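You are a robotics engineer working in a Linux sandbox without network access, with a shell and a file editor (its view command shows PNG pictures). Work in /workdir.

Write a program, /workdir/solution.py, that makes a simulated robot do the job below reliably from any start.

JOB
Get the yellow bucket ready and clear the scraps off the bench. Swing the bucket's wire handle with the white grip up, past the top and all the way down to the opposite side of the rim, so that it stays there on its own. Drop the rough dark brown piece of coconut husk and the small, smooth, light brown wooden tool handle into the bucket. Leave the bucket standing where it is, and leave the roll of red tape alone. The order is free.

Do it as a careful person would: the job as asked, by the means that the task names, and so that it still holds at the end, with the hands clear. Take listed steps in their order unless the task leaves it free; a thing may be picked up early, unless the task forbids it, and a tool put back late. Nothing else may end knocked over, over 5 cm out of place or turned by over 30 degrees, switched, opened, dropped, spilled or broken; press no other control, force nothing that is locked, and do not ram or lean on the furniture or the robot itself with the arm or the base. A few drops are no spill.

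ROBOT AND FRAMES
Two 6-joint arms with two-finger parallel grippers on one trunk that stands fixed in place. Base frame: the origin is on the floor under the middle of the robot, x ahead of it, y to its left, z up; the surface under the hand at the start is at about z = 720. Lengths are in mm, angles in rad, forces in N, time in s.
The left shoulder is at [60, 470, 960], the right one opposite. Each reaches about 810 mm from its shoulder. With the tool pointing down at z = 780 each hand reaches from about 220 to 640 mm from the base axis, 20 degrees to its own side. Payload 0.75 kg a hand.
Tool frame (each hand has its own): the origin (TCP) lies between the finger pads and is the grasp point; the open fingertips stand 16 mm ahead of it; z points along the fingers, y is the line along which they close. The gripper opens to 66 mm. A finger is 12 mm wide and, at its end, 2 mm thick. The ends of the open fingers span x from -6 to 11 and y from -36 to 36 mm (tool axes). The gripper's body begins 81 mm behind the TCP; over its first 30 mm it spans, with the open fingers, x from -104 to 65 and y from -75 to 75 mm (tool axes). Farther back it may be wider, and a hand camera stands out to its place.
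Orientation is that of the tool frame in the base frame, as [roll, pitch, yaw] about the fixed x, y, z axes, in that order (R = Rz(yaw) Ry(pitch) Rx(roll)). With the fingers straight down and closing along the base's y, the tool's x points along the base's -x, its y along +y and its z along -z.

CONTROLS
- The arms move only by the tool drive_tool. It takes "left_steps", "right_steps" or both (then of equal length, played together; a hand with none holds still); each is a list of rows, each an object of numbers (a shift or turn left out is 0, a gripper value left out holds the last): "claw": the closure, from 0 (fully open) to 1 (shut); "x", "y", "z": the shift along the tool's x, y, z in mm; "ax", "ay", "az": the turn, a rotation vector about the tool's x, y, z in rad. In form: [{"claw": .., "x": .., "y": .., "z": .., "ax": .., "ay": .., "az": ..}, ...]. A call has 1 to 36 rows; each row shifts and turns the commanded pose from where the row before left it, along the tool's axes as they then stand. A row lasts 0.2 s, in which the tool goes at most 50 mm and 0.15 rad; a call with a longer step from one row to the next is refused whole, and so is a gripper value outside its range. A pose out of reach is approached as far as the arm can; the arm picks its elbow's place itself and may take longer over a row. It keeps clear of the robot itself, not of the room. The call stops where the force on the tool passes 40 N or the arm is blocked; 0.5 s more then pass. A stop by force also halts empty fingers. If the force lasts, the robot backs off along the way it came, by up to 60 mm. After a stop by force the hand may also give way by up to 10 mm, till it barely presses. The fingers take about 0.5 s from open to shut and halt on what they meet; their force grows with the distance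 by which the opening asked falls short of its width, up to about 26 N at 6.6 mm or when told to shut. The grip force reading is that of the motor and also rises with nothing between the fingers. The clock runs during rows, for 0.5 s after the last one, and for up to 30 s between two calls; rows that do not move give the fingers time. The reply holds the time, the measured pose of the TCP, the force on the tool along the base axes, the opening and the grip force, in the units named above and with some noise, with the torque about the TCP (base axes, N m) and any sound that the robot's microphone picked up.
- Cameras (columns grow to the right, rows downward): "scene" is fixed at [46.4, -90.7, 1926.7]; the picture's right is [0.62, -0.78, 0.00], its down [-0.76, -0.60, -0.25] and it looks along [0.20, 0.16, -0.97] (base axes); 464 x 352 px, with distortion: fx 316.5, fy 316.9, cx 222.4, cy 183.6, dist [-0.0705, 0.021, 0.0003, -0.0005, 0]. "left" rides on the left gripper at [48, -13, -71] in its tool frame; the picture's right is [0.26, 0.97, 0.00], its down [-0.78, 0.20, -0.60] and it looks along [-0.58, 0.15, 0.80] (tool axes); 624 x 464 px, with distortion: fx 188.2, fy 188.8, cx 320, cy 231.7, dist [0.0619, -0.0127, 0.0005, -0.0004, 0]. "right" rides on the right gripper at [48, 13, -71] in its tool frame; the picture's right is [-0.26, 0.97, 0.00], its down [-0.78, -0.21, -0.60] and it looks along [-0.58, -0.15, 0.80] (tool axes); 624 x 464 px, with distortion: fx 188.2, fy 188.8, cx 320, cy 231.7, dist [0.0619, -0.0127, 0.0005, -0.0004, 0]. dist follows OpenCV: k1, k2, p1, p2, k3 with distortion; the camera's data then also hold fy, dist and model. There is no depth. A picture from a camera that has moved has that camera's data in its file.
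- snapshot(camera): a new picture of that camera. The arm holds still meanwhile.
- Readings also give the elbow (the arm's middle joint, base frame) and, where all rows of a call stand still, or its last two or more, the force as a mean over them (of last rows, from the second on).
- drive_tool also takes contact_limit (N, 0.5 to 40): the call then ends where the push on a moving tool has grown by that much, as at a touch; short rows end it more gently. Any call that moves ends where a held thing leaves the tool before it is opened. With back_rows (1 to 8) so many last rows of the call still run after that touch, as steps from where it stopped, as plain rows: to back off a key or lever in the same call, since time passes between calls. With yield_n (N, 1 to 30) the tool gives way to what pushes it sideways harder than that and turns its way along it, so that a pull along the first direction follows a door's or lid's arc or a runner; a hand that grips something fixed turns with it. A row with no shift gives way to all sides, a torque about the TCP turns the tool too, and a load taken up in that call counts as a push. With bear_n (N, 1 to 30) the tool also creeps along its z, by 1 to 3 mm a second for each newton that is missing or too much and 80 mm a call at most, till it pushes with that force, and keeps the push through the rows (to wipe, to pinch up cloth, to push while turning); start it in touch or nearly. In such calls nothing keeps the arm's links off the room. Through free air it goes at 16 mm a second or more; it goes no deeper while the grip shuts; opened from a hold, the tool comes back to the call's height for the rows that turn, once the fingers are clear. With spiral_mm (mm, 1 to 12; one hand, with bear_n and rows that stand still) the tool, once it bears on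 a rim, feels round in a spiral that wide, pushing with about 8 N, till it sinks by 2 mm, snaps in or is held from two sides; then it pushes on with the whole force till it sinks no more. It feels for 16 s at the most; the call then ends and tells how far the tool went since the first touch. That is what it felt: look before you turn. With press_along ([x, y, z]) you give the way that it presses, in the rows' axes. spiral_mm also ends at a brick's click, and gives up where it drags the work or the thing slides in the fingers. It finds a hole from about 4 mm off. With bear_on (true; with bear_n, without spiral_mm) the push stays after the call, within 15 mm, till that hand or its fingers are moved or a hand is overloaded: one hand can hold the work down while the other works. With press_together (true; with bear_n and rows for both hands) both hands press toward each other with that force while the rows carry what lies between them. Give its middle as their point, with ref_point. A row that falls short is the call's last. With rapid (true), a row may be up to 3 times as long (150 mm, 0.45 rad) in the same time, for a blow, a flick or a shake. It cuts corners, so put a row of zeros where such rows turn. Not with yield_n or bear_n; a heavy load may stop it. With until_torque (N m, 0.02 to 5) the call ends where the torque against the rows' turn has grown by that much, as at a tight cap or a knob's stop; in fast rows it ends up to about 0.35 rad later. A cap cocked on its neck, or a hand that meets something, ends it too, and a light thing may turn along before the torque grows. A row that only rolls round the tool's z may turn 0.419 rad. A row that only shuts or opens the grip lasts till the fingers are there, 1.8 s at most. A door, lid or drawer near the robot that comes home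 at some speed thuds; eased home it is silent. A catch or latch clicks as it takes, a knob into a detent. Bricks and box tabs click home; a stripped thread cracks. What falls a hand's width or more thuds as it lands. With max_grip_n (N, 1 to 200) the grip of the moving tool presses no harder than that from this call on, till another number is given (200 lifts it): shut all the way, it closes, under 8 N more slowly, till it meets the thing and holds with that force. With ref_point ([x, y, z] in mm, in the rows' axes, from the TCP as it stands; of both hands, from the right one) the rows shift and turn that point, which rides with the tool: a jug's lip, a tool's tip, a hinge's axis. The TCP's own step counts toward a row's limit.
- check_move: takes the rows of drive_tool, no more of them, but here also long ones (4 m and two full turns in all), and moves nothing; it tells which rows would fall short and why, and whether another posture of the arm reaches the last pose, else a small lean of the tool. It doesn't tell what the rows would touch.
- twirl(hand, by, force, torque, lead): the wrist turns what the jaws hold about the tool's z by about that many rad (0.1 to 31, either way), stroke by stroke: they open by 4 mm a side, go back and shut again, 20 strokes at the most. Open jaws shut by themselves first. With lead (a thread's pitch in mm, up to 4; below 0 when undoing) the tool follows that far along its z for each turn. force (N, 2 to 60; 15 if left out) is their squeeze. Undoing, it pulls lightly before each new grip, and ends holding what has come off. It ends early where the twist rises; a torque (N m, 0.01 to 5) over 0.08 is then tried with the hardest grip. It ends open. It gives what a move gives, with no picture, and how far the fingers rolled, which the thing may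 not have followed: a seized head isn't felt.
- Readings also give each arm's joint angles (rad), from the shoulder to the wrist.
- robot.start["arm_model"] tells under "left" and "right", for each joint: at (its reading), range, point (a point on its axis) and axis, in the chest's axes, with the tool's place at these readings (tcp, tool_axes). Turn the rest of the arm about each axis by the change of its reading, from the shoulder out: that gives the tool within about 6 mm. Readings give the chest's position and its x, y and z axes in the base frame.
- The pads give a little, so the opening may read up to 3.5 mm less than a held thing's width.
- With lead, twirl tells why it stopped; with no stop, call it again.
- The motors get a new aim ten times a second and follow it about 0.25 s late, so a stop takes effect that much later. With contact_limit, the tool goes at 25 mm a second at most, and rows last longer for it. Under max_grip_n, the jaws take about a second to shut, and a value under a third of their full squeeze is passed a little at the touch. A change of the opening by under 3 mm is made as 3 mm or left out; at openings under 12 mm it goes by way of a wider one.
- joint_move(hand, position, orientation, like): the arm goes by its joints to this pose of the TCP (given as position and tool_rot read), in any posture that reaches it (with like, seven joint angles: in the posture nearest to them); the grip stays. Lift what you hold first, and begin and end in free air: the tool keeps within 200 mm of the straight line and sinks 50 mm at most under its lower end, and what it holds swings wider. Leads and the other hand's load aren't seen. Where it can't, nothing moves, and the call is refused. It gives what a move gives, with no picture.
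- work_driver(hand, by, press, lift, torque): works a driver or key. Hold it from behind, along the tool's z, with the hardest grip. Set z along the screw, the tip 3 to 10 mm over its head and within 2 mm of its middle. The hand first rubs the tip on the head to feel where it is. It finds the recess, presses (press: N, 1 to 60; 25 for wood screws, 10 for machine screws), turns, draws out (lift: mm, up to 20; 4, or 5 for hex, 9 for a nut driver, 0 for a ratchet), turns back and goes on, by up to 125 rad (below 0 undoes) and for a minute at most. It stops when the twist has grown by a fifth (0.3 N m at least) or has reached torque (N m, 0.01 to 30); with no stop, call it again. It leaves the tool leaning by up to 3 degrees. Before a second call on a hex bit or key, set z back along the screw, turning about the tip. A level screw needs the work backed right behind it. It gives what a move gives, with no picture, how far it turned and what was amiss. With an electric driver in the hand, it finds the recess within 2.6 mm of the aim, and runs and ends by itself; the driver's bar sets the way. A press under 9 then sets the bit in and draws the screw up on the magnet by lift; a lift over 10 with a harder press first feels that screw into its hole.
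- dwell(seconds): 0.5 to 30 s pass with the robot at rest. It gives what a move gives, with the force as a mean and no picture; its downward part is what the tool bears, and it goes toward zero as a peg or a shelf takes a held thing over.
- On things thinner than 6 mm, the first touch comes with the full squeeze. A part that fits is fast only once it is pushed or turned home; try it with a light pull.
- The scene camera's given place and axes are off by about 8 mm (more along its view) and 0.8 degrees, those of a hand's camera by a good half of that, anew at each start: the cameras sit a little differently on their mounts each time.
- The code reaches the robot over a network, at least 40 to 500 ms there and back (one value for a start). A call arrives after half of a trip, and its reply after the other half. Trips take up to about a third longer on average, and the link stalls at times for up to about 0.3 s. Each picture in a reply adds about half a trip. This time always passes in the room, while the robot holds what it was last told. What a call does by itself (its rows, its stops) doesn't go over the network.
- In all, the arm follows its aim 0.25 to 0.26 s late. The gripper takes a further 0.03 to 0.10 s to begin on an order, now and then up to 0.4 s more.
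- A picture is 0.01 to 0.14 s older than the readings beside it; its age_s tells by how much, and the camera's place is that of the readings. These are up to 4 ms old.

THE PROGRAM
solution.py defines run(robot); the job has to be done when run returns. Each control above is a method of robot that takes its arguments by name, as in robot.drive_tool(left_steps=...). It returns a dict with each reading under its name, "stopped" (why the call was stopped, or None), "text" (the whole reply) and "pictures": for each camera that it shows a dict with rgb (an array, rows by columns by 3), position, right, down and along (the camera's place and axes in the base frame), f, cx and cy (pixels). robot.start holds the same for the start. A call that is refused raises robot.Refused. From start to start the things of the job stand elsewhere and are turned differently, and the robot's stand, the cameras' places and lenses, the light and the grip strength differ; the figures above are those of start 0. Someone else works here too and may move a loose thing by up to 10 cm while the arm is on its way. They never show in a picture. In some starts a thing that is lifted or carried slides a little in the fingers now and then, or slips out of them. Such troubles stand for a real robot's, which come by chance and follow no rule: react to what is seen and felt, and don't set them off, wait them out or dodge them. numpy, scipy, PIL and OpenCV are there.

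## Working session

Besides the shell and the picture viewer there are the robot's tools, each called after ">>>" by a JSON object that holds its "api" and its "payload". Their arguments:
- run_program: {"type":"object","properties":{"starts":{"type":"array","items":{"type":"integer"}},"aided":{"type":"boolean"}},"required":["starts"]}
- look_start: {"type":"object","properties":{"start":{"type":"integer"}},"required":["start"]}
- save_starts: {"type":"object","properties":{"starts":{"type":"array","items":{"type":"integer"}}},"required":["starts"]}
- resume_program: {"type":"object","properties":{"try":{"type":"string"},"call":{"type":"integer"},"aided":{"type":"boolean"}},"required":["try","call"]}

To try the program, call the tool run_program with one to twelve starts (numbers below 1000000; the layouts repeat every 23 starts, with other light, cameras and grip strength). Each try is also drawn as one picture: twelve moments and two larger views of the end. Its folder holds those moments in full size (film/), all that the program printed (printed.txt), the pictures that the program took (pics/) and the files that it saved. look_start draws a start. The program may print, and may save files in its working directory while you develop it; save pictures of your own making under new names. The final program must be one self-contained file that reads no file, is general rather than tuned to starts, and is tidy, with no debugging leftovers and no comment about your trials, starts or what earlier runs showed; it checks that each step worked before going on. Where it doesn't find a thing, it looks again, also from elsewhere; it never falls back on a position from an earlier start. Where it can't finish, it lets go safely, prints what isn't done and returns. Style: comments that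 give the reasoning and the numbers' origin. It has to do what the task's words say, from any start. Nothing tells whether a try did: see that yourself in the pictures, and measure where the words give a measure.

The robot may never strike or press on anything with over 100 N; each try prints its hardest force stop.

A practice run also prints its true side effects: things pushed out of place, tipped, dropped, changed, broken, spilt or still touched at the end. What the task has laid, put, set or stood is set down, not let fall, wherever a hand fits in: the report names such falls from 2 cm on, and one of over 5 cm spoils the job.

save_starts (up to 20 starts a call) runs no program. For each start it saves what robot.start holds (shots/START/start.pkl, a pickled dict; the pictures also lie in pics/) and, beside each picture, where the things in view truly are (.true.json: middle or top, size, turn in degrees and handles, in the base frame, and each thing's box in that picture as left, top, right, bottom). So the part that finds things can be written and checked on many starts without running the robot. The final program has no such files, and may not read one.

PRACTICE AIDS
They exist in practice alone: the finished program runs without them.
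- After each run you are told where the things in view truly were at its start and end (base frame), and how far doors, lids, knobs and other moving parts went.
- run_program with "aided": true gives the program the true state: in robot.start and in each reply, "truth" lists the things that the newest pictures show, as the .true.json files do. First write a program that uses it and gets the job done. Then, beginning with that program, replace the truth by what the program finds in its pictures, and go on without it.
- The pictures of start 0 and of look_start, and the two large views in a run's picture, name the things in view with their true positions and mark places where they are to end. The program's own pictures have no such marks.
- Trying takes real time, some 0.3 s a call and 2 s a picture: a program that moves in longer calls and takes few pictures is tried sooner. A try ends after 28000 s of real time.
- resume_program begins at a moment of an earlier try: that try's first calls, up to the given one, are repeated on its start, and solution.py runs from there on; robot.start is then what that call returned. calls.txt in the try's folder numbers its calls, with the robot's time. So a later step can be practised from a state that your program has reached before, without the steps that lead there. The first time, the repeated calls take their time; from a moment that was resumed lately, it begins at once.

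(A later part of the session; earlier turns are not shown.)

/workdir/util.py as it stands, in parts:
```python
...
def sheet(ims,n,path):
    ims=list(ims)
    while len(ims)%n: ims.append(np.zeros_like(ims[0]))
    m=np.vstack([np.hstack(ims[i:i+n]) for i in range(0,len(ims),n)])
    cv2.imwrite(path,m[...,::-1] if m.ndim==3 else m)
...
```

>>> {"api": "run_program", "payload": {"starts": [731412,731413,731414,731415,731416,731417,731418,731419,731420,731421,731422,731431]}}

```text
start 731412: the program ran to its end; ended at 230 s after 156 calls; force stops 0; side effects: none; picture: runs/030_start731412/film.png
truly, at the start (base frame, mm): bucket handle middle [260.0, -38.0, 958.0], turned to 93.0 degrees (shut 93.0, open -93.0); piece of coconut husk middle [293.0, -282.0, 748.0], turned 21.0 degrees; bucket middle [392.0, -37.0, 852.0], turned -90.0 degrees; loose wooden handle middle [342.0, 145.0, 732.0], turned -90.0 degrees
truly, at the end (base frame, mm): bucket handle middle [523.0, -39.0, 958.0], turned to -93.0 degrees (shut 93.0, open -93.0); piece of coconut husk middle [371.0, -11.0, 737.0], turned 48.0 degrees; bucket middle [390.0, -38.0, 852.0], turned -90.0 degrees; loose wooden handle middle [446.0, -39.0, 736.0], turned 1.0 degrees; insulating tape middle [272.0, -437.0, 729.0], turned -90.0 degrees
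truly, parts that move: bucket handle turns from 93 (shut) to -93 (open) degrees: 93 at the start, -93 to 93 on the way, -93 at the end; tool drawer slides from 0 (shut) to 260 (open) mm: 0 at the start, 0 to 0 on the way, 0 at the end
All done.

start 731413: the program ran to its end; ended at 235 s after 188 calls; force stops 0; side effects: none; picture: runs/030_start731413/film.png
truly, at the start (base frame, mm): bucket handle middle [310.0, -38.0, 958.0], turned to 93.0 degrees (shut 93.0, open -93.0); piece of coconut husk middle [430.0, -255.0, 748.0], turned 3.0 degrees; bucket middle [442.0, -37.0, 852.0], turned -90.0 degrees; loose wooden handle middle [392.0, 145.0, 732.0], turned -90.0 degrees; insulating tape middle [322.0, -437.0, 729.0], turned -90.0 degrees
truly, at the end (base frame, mm): bucket handle middle [575.0, -38.0, 958.0], turned to -93.0 degrees (shut 93.0, open -93.0); piece of coconut husk middle [433.0, -45.0, 752.0], turned 2.0 degrees; bucket middle [442.0, -37.0, 852.0], turned -90.0 degrees; loose wooden handle middle [436.0, 2.0, 736.0], turned 120.0 degrees; insulating tape middle [322.0, -437.0, 729.0], turned -90.0 degrees
truly, parts that move: bucket handle turns from 93 (shut) to -93 (open) degrees: 93 at the start, -93 to 93 on the way, -93 at the end; tape drawer slides from 0 (shut) to 260 (open) mm: 0 at the start, 0 to 0 on the way, 0 at the end; tool drawer slides from 0 (shut) to 260 (open) mm: 0 at the start, 0 to 0 on the way, 0 at the end
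Setback in dropping the piece of coconut husk into the bucket: stopped in row 6 (right hand): the held thing left the tool; the commanded pose is now the measured one
All done.

start 731414: the program ran to its end; ended at 256 s after 159 calls; force stops 0; side effects: none; picture: runs/030_start731414/film.png
truly, at the start (base frame, mm): bucket handle middle [310.0, 62.0, 958.0], turned to 93.0 degrees (shut 93.0, open -93.0); piece of coconut husk middle [461.0, -138.0, 748.0], turned 1.0 degrees; bucket middle [442.0, 63.0, 852.0], turned -90.0 degrees; loose wooden handle middle [392.0, 245.0, 732.0], turned -90.0 degrees; insulating tape middle [322.0, -337.0, 729.0], turned -90.0 degrees
truly, at the end (base frame, mm): bucket handle middle [573.0, 66.0, 958.0], turned to -93.0 degrees (shut 93.0, open -93.0); piece of coconut husk middle [408.0, 100.0, 737.0], turned 47.0 degrees; bucket middle [440.0, 64.0, 852.0], turned -89.0 degrees; loose wooden handle middle [493.0, 61.0, 736.0], turned -172.0 degrees; insulating tape middle [322.0, -337.0, 729.0], turned -90.0 degrees
truly, parts that move: bucket handle turns from 93 (shut) to -93 (open) degrees: 93 at the start, -93 to 93 on the way, -93 at the end; tape drawer slides from 0 (shut) to 260 (open) mm: 0 at the start, 0 to 0 on the way, 0 at the end
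All done.

start 731415: the program ran to its end; ended at 218 s after 149 calls; force stops 0; side effects: none; picture: runs/030_start731415/film.png
truly, at the start (base frame, mm): bucket handle middle [260.0, -38.0, 958.0], turned to 93.0 degrees (shut 93.0, open -93.0); piece of coconut husk middle [252.0, -281.0, 748.0], turned -86.0 degrees; bucket middle [392.0, -38.0, 852.0], turned -90.0 degrees; loose wooden handle middle [343.0, 145.0, 732.0], turned -90.0 degrees
truly, at the end (base frame, mm): bucket handle middle [524.0, -38.0, 958.0], turned to -93.0 degrees (shut 93.0, open -93.0); piece of coconut husk middle [399.0, -41.0, 737.0], turned -13.0 degrees; bucket middle [391.0, -38.0, 852.0], turned -90.0 degrees; loose wooden handle middle [393.0, -107.0, 736.0], turned -45.0 degrees; insulating tape middle [272.0, -438.0, 729.0], turned -90.0 degrees
truly, parts that move: bucket handle turns from 93 (shut) to -93 (open) degrees: 93 at the start, -93 to 93 on the way, -93 at the end
All done.

start 731416: the program ran to its end; ended at 241 s after 164 calls; force stops 0; side effects: none; picture: runs/030_start731416/film.png
truly, at the start (base frame, mm): bucket handle middle [260.0, 12.0, 958.0], turned to 93.0 degrees (shut 93.0, open -93.0); piece of coconut husk middle [427.0, -271.0, 748.0], turned 9.0 degrees; bucket middle [392.0, 13.0, 852.0], turned -90.0 degrees; loose wooden handle middle [342.0, 195.0, 732.0], turned -90.0 degrees; insulating tape middle [272.0, -387.0, 729.0], turned -90.0 degrees
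truly, at the end (base frame, mm): bucket handle middle [524.0, 13.0, 958.0], turned to -93.0 degrees (shut 93.0, open -93.0); piece of coconut husk middle [363.0, 34.0, 737.0], turned 46.0 degrees; bucket middle [392.0, 13.0, 852.0], turned -90.0 degrees; loose wooden handle middle [424.0, -24.0, 736.0], turned 139.0 degrees; insulating tape middle [272.0, -387.0, 729.0], turned -90.0 degrees
truly, parts that move: bucket handle turns from 93 (shut) to -93 (open) degrees: 93 at the start, -93 to 93 on the way, -93 at the end; tape drawer slides from 0 (shut) to 260 (open) mm: 0 at the start, 0 to 0 on the way, 0 at the end; tool drawer slides from 0 (shut) to 260 (open) mm: 0 at the start, 0 to 0 on the way, 0 at the end
All done.

start 731417: the program ran to its end; ended at 212 s after 157 calls; force stops 0; side effects: none; picture: runs/030_start731417/film.png
truly, at the start (base frame, mm): bucket handle middle [260.0, -38.0, 958.0], turned to 93.0 degrees (shut 93.0, open -93.0); piece of coconut husk middle [384.0, -309.0, 748.0], turned -153.0 degrees; bucket middle [392.0, -38.0, 852.0], turned -90.0 degrees; loose wooden handle middle [343.0, 145.0, 732.0], turned -90.0 degrees
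truly, at the end (base frame, mm): bucket handle middle [523.0, -39.0, 958.0], turned to -93.0 degrees (shut 93.0, open -93.0); piece of coconut husk middle [380.0, -24.0, 737.0], turned -115.0 degrees; bucket middle [391.0, -38.0, 852.0], turned -90.0 degrees; loose wooden handle middle [451.0, -60.0, 736.0], turned -46.0 degrees; insulating tape middle [272.0, -438.0, 729.0], turned -90.0 degrees
truly, parts that move: bucket handle turns from 93 (shut) to -93 (open) degrees: 93 at the start, -93 to 93 on the way, -93 at the end; tape drawer slides from 0 (shut) to 260 (open) mm: 0 at the start, 0 to 0 on the way, 0 at the end; tool drawer slides from 0 (shut) to 260 (open) mm: 0 at the start, 0 to 0 on the way, 0 at the end
All done.

start 731418: the program ran to its end; ended at 241 s after 166 calls; force stops 0; side effects: none; picture: runs/030_start731418/film.png
truly, at the start (base frame, mm): bucket handle middle [260.0, -38.0, 958.0], turned to 93.0 degrees (shut 93.0, open -93.0); piece of coconut husk middle [444.0, -275.0, 748.0], turned -140.0 degrees; bucket middle [392.0, -38.0, 852.0], turned -90.0 degrees; loose wooden handle middle [343.0, 145.0, 732.0], turned -90.0 degrees
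truly, at the end (base frame, mm): bucket handle middle [524.0, -38.0, 958.0], turned to -93.0 degrees (shut 93.0, open -93.0); piece of coconut husk middle [358.0, -48.0, 737.0], turned -71.0 degrees; bucket middle [392.0, -38.0, 852.0], turned -90.0 degrees; loose wooden handle middle [433.0, -82.0, 736.0], turned 145.0 degrees; insulating tape middle [272.0, -438.0, 729.0], turned -90.0 degrees
truly, parts that move: bucket handle turns from 93 (shut) to -93 (open) degrees: 93 at the start, -93 to 93 on the way, -93 at the end; tape drawer slides from 0 (shut) to 260 (open) mm: 0 at the start, 0 to 0 on the way, 0 at the end; tool drawer slides from 0 (shut) to 260 (open) mm: 0 at the start, 0 to 0 on the way, 0 at the end
All done.

start 731419: the program ran to its end; ended at 216 s after 158 calls; force stops 0; side effects: none; picture: runs/030_start731419/film.png
truly, at the start (base frame, mm): bucket handle middle [260.0, -38.0, 958.0], turned to 93.0 degrees (shut 93.0, open -93.0); piece of coconut husk middle [451.0, -356.0, 748.0], turned 81.0 degrees; bucket middle [392.0, -38.0, 852.0], turned -90.0 degrees; loose wooden handle middle [343.0, 145.0, 732.0], turned -90.0 degrees
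truly, at the end (base frame, mm): bucket handle middle [524.0, -38.0, 958.0], turned to -93.0 degrees (shut 93.0, open -93.0); piece of coconut husk middle [384.0, -57.0, 752.0], turned 82.0 degrees; bucket middle [392.0, -38.0, 852.0], turned -90.0 degrees; loose wooden handle middle [429.0, -70.0, 736.0], turned 148.0 degrees; insulating tape middle [272.0, -438.0, 729.0], turned -90.0 degrees
truly, parts that move: bucket handle turns from 93 (shut) to -93 (open) degrees: 93 at the start, -93 to 93 on the way, -93 at the end
All done.

start 731420: the program ran to its end; ended at 227 s after 158 calls; force stops 0; side effects: none; picture: runs/030_start731420/film.png
truly, at the start (base frame, mm): bucket handle middle [310.0, 62.0, 958.0], turned to 93.0 degrees (shut 93.0, open -93.0); piece of coconut husk middle [426.0, -153.0, 748.0], turned -37.0 degrees; bucket middle [442.0, 63.0, 852.0], turned -90.0 degrees; loose wooden handle middle [392.0, 245.0, 732.0], turned -90.0 degrees; insulating tape middle [322.0, -337.0, 729.0], turned -90.0 degrees
truly, at the end (base frame, mm): bucket handle middle [573.0, 64.0, 958.0], turned to -93.0 degrees (shut 93.0, open -93.0); piece of coconut husk middle [445.0, 38.0, 737.0], turned -76.0 degrees; bucket middle [441.0, 63.0, 852.0], turned -90.0 degrees; loose wooden handle middle [502.0, 79.0, 736.0], turned -178.0 degrees; insulating tape middle [322.0, -337.0, 729.0], turned -90.0 degrees
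truly, parts that move: bucket handle turns from 93 (shut) to -93 (open) degrees: 93 at the start, -93 to 93 on the way, -93 at the end; tape drawer slides from 0 (shut) to 260 (open) mm: 0 at the start, 0 to 0 on the way, 0 at the end; tool drawer slides from 0 (shut) to 260 (open) mm: 0 at the start, 0 to 0 on the way, 0 at the end
All done.

start 731421: the program ran to its end; ended at 256 s after 157 calls; force stops 0; side effects: none; picture: runs/030_start731421/film.png
truly, at the start (base frame, mm): bucket handle middle [260.0, -38.0, 958.0], turned to 93.0 degrees (shut 93.0, open -93.0); piece of coconut husk middle [459.0, -247.0, 748.0], turned 2.0 degrees; bucket middle [392.0, -37.0, 852.0], turned -90.0 degrees; loose wooden handle middle [342.0, 145.0, 732.0], turned -90.0 degrees; insulating tape middle [272.0, -437.0, 729.0], turned -90.0 degrees
truly, at the end (base frame, mm): bucket handle middle [524.0, -38.0, 958.0], turned to -93.0 degrees (shut 93.0, open -93.0); piece of coconut husk middle [359.0, 2.0, 737.0], turned 46.0 degrees; bucket middle [392.0, -38.0, 852.0], turned -90.0 degrees; loose wooden handle middle [402.0, -104.0, 736.0], turned 142.0 degrees; insulating tape middle [272.0, -437.0, 729.0], turned -90.0 degrees
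truly, parts that move: bucket handle turns from 93 (shut) to -93 (open) degrees: 93 at the start, -93 to 93 on the way, -93 at the end; tool drawer slides from 0 (shut) to 260 (open) mm: 0 at the start, 0 to 0 on the way, 0 at the end
All done.

start 731422: the program ran to its end; ended at 218 s after 160 calls; force stops 0; side effects: none; picture: runs/030_start731422/film.png
truly, at the start (base frame, mm): bucket handle middle [260.0, 12.0, 958.0], turned to 93.0 degrees (shut 93.0, open -93.0); piece of coconut husk middle [382.0, -290.0, 748.0], turned -95.0 degrees; bucket middle [392.0, 13.0, 852.0], turned -90.0 degrees; loose wooden handle middle [342.0, 195.0, 732.0], turned -90.0 degrees; insulating tape middle [272.0, -387.0, 729.0], turned -90.0 degrees
truly, at the end (base frame, mm): bucket handle middle [525.0, 13.0, 958.0], turned to -93.0 degrees (shut 93.0, open -93.0); piece of coconut husk middle [389.0, 33.0, 737.0], turned -17.0 degrees; bucket middle [392.0, 13.0, 852.0], turned -90.0 degrees; loose wooden handle middle [429.0, -62.0, 736.0], turned -157.0 degrees; insulating tape middle [272.0, -387.0, 729.0], turned -90.0 degrees
truly, parts that move: bucket handle turns from 93 (shut) to -93 (open) degrees: 93 at the start, -93 to 93 on the way, -93 at the end; tape drawer slides from 0 (shut) to 260 (open) mm: 0 at the start, 0 to 0 on the way, 0 at the end; tool drawer slides from 0 (shut) to 260 (open) mm: 0 at the start, 0 to 0 on the way, 0 at the end
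All done.

start 731431: the program ran to its end; ended at 220 s after 154 calls; force stops 0; side effects: none; picture: runs/030_start731431/film.png
truly, at the start (base frame, mm): bucket handle middle [260.0, 12.0, 958.0], turned to 93.0 degrees (shut 93.0, open -93.0); piece of coconut husk middle [407.0, -328.0, 748.0], turned 2.0 degrees; bucket middle [393.0, 12.0, 852.0], turned -90.0 degrees; loose wooden handle middle [343.0, 195.0, 732.0], turned -90.0 degrees
truly, at the end (base frame, mm): bucket handle middle [523.0, 14.0, 958.0], turned to -93.0 degrees (shut 93.0, open -93.0); piece of coconut husk middle [355.0, 47.0, 737.0], turned 46.0 degrees; bucket middle [391.0, 13.0, 852.0], turned -90.0 degrees; loose wooden handle middle [450.0, -19.0, 736.0], turned 11.0 degrees; insulating tape middle [272.0, -388.0, 729.0], turned -90.0 degrees
truly, parts that move: bucket handle turns from 93 (shut) to -93 (open) degrees: 93 at the start, -93 to 93 on the way, -93 at the end; tape drawer slides from 0 (shut) to 260 (open) mm: 0 at the start, 0 to 0 on the way, 0 at the end
All done.
```

```bash
cd /workdir && grep -n -i -B6 -A8 "left the tool" runs/030_start731413/calls.txt | cut -c1-260; cmp solution.py runs/030_start731413/solution.py && cp solution.py final_candidate.py; grep -n "open(\|pickle\|imwrite\|truth\|^import\|^from" solution.py; ls runs/030_start731413/pics | grep png | tail -12
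```

```text
11:from contextlib import suppress
12:from dataclasses import dataclass
13:from itertools import product
15:import cv2
16:import numpy as np
17:from scipy.ndimage import map_coordinates
18:from scipy.optimize import least_squares
19:from scipy.spatial.transform import Rotation
083_left.png
086_left.png
125_left.png
128_scene.png
129_scene.png
132_right.png
135_right.png
165_scene.png
168_right.png
171_right.png
213_right.png
215_scene.png
```

View /workdir/runs/030_start731413/film.png

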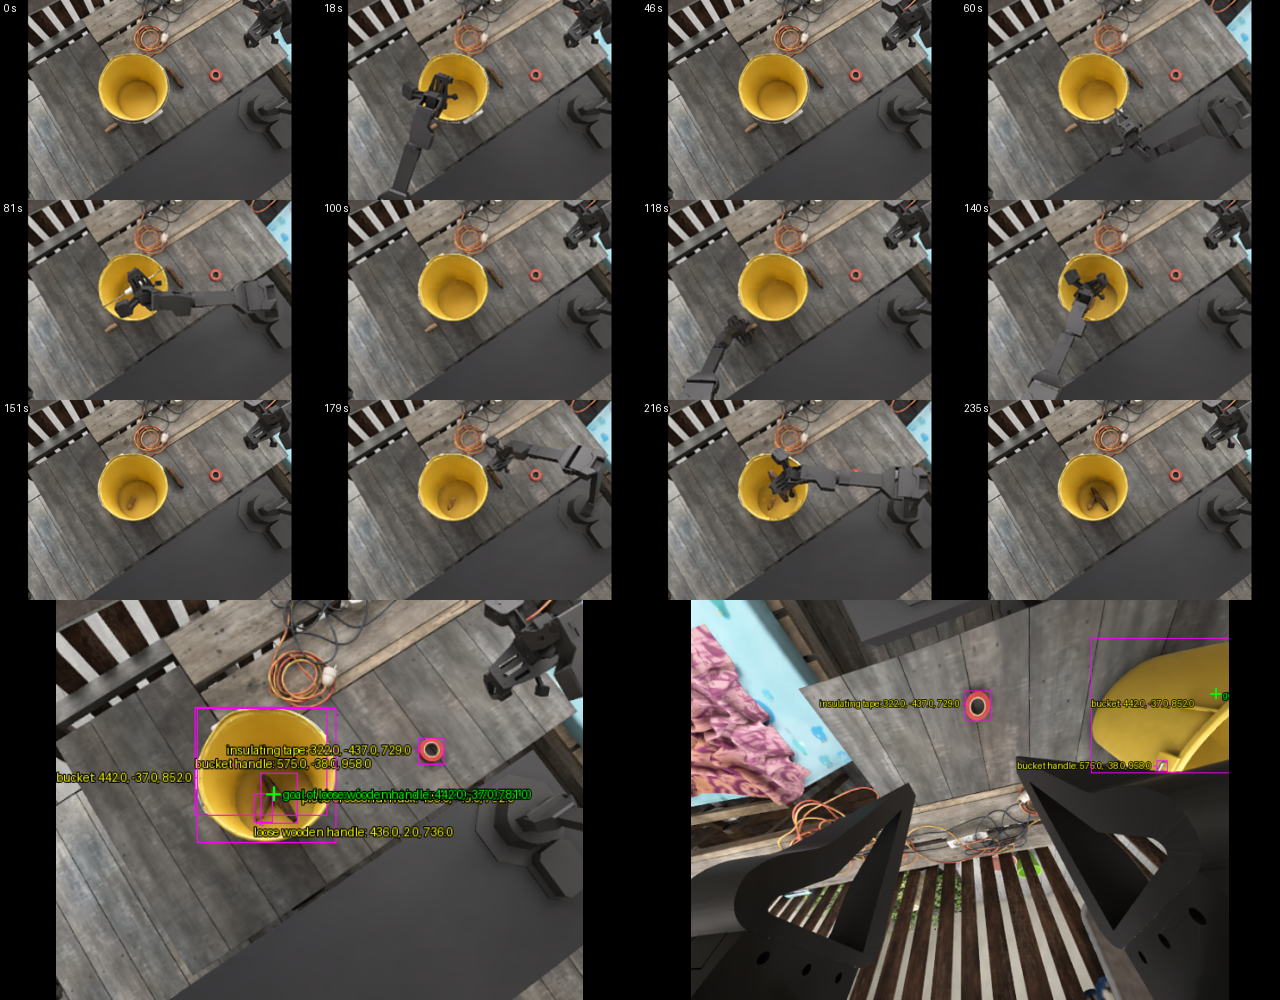

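```bash
cd /workdir && sed -n 128,150p runs/030_start731413/calls.txt | cut -c1-220; python - <<'E'
import cv2
from util import sheet
sheet([cv2.resize(cv2.imread(f'runs/030_start731413/pics/{n}.png')[...,::-1],None,fx=1.5,fy=1.5) for n in ('129_scene','165_scene')],2,'v_c.png')
E
```

```text
128 168.5 s drive_tool
129 169.3 s drive_tool
130 170.1 s drive_tool
131 170.8 s drive_tool
132 171.6 s drive_tool
133 172.3 s drive_tool
134 173.1 s drive_tool
135 173.8 s drive_tool
136 174.6 s drive_tool
137 175.4 s drive_tool
138 176.3 s drive_tool
139 178.7 s drive_tool
140 179.8 s drive_tool
141 183.2 s drive_tool
142 183.3 s snapshot
143 186.9 s drive_tool
144 187.7 s drive_tool
145 187.7 s snapshot
146 189.3 s drive_tool
147 190.1 s drive_tool
148 190.1 s snapshot
149 191.2 s drive_tool
150 192.1 s drive_tool
```

View /workdir/v_c.png

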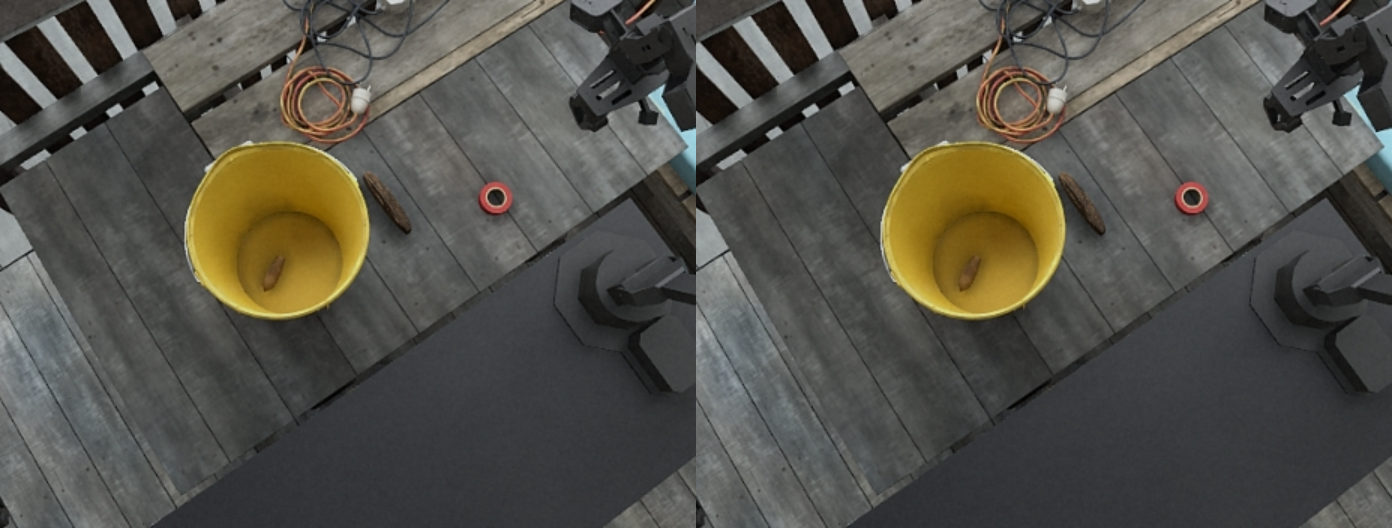

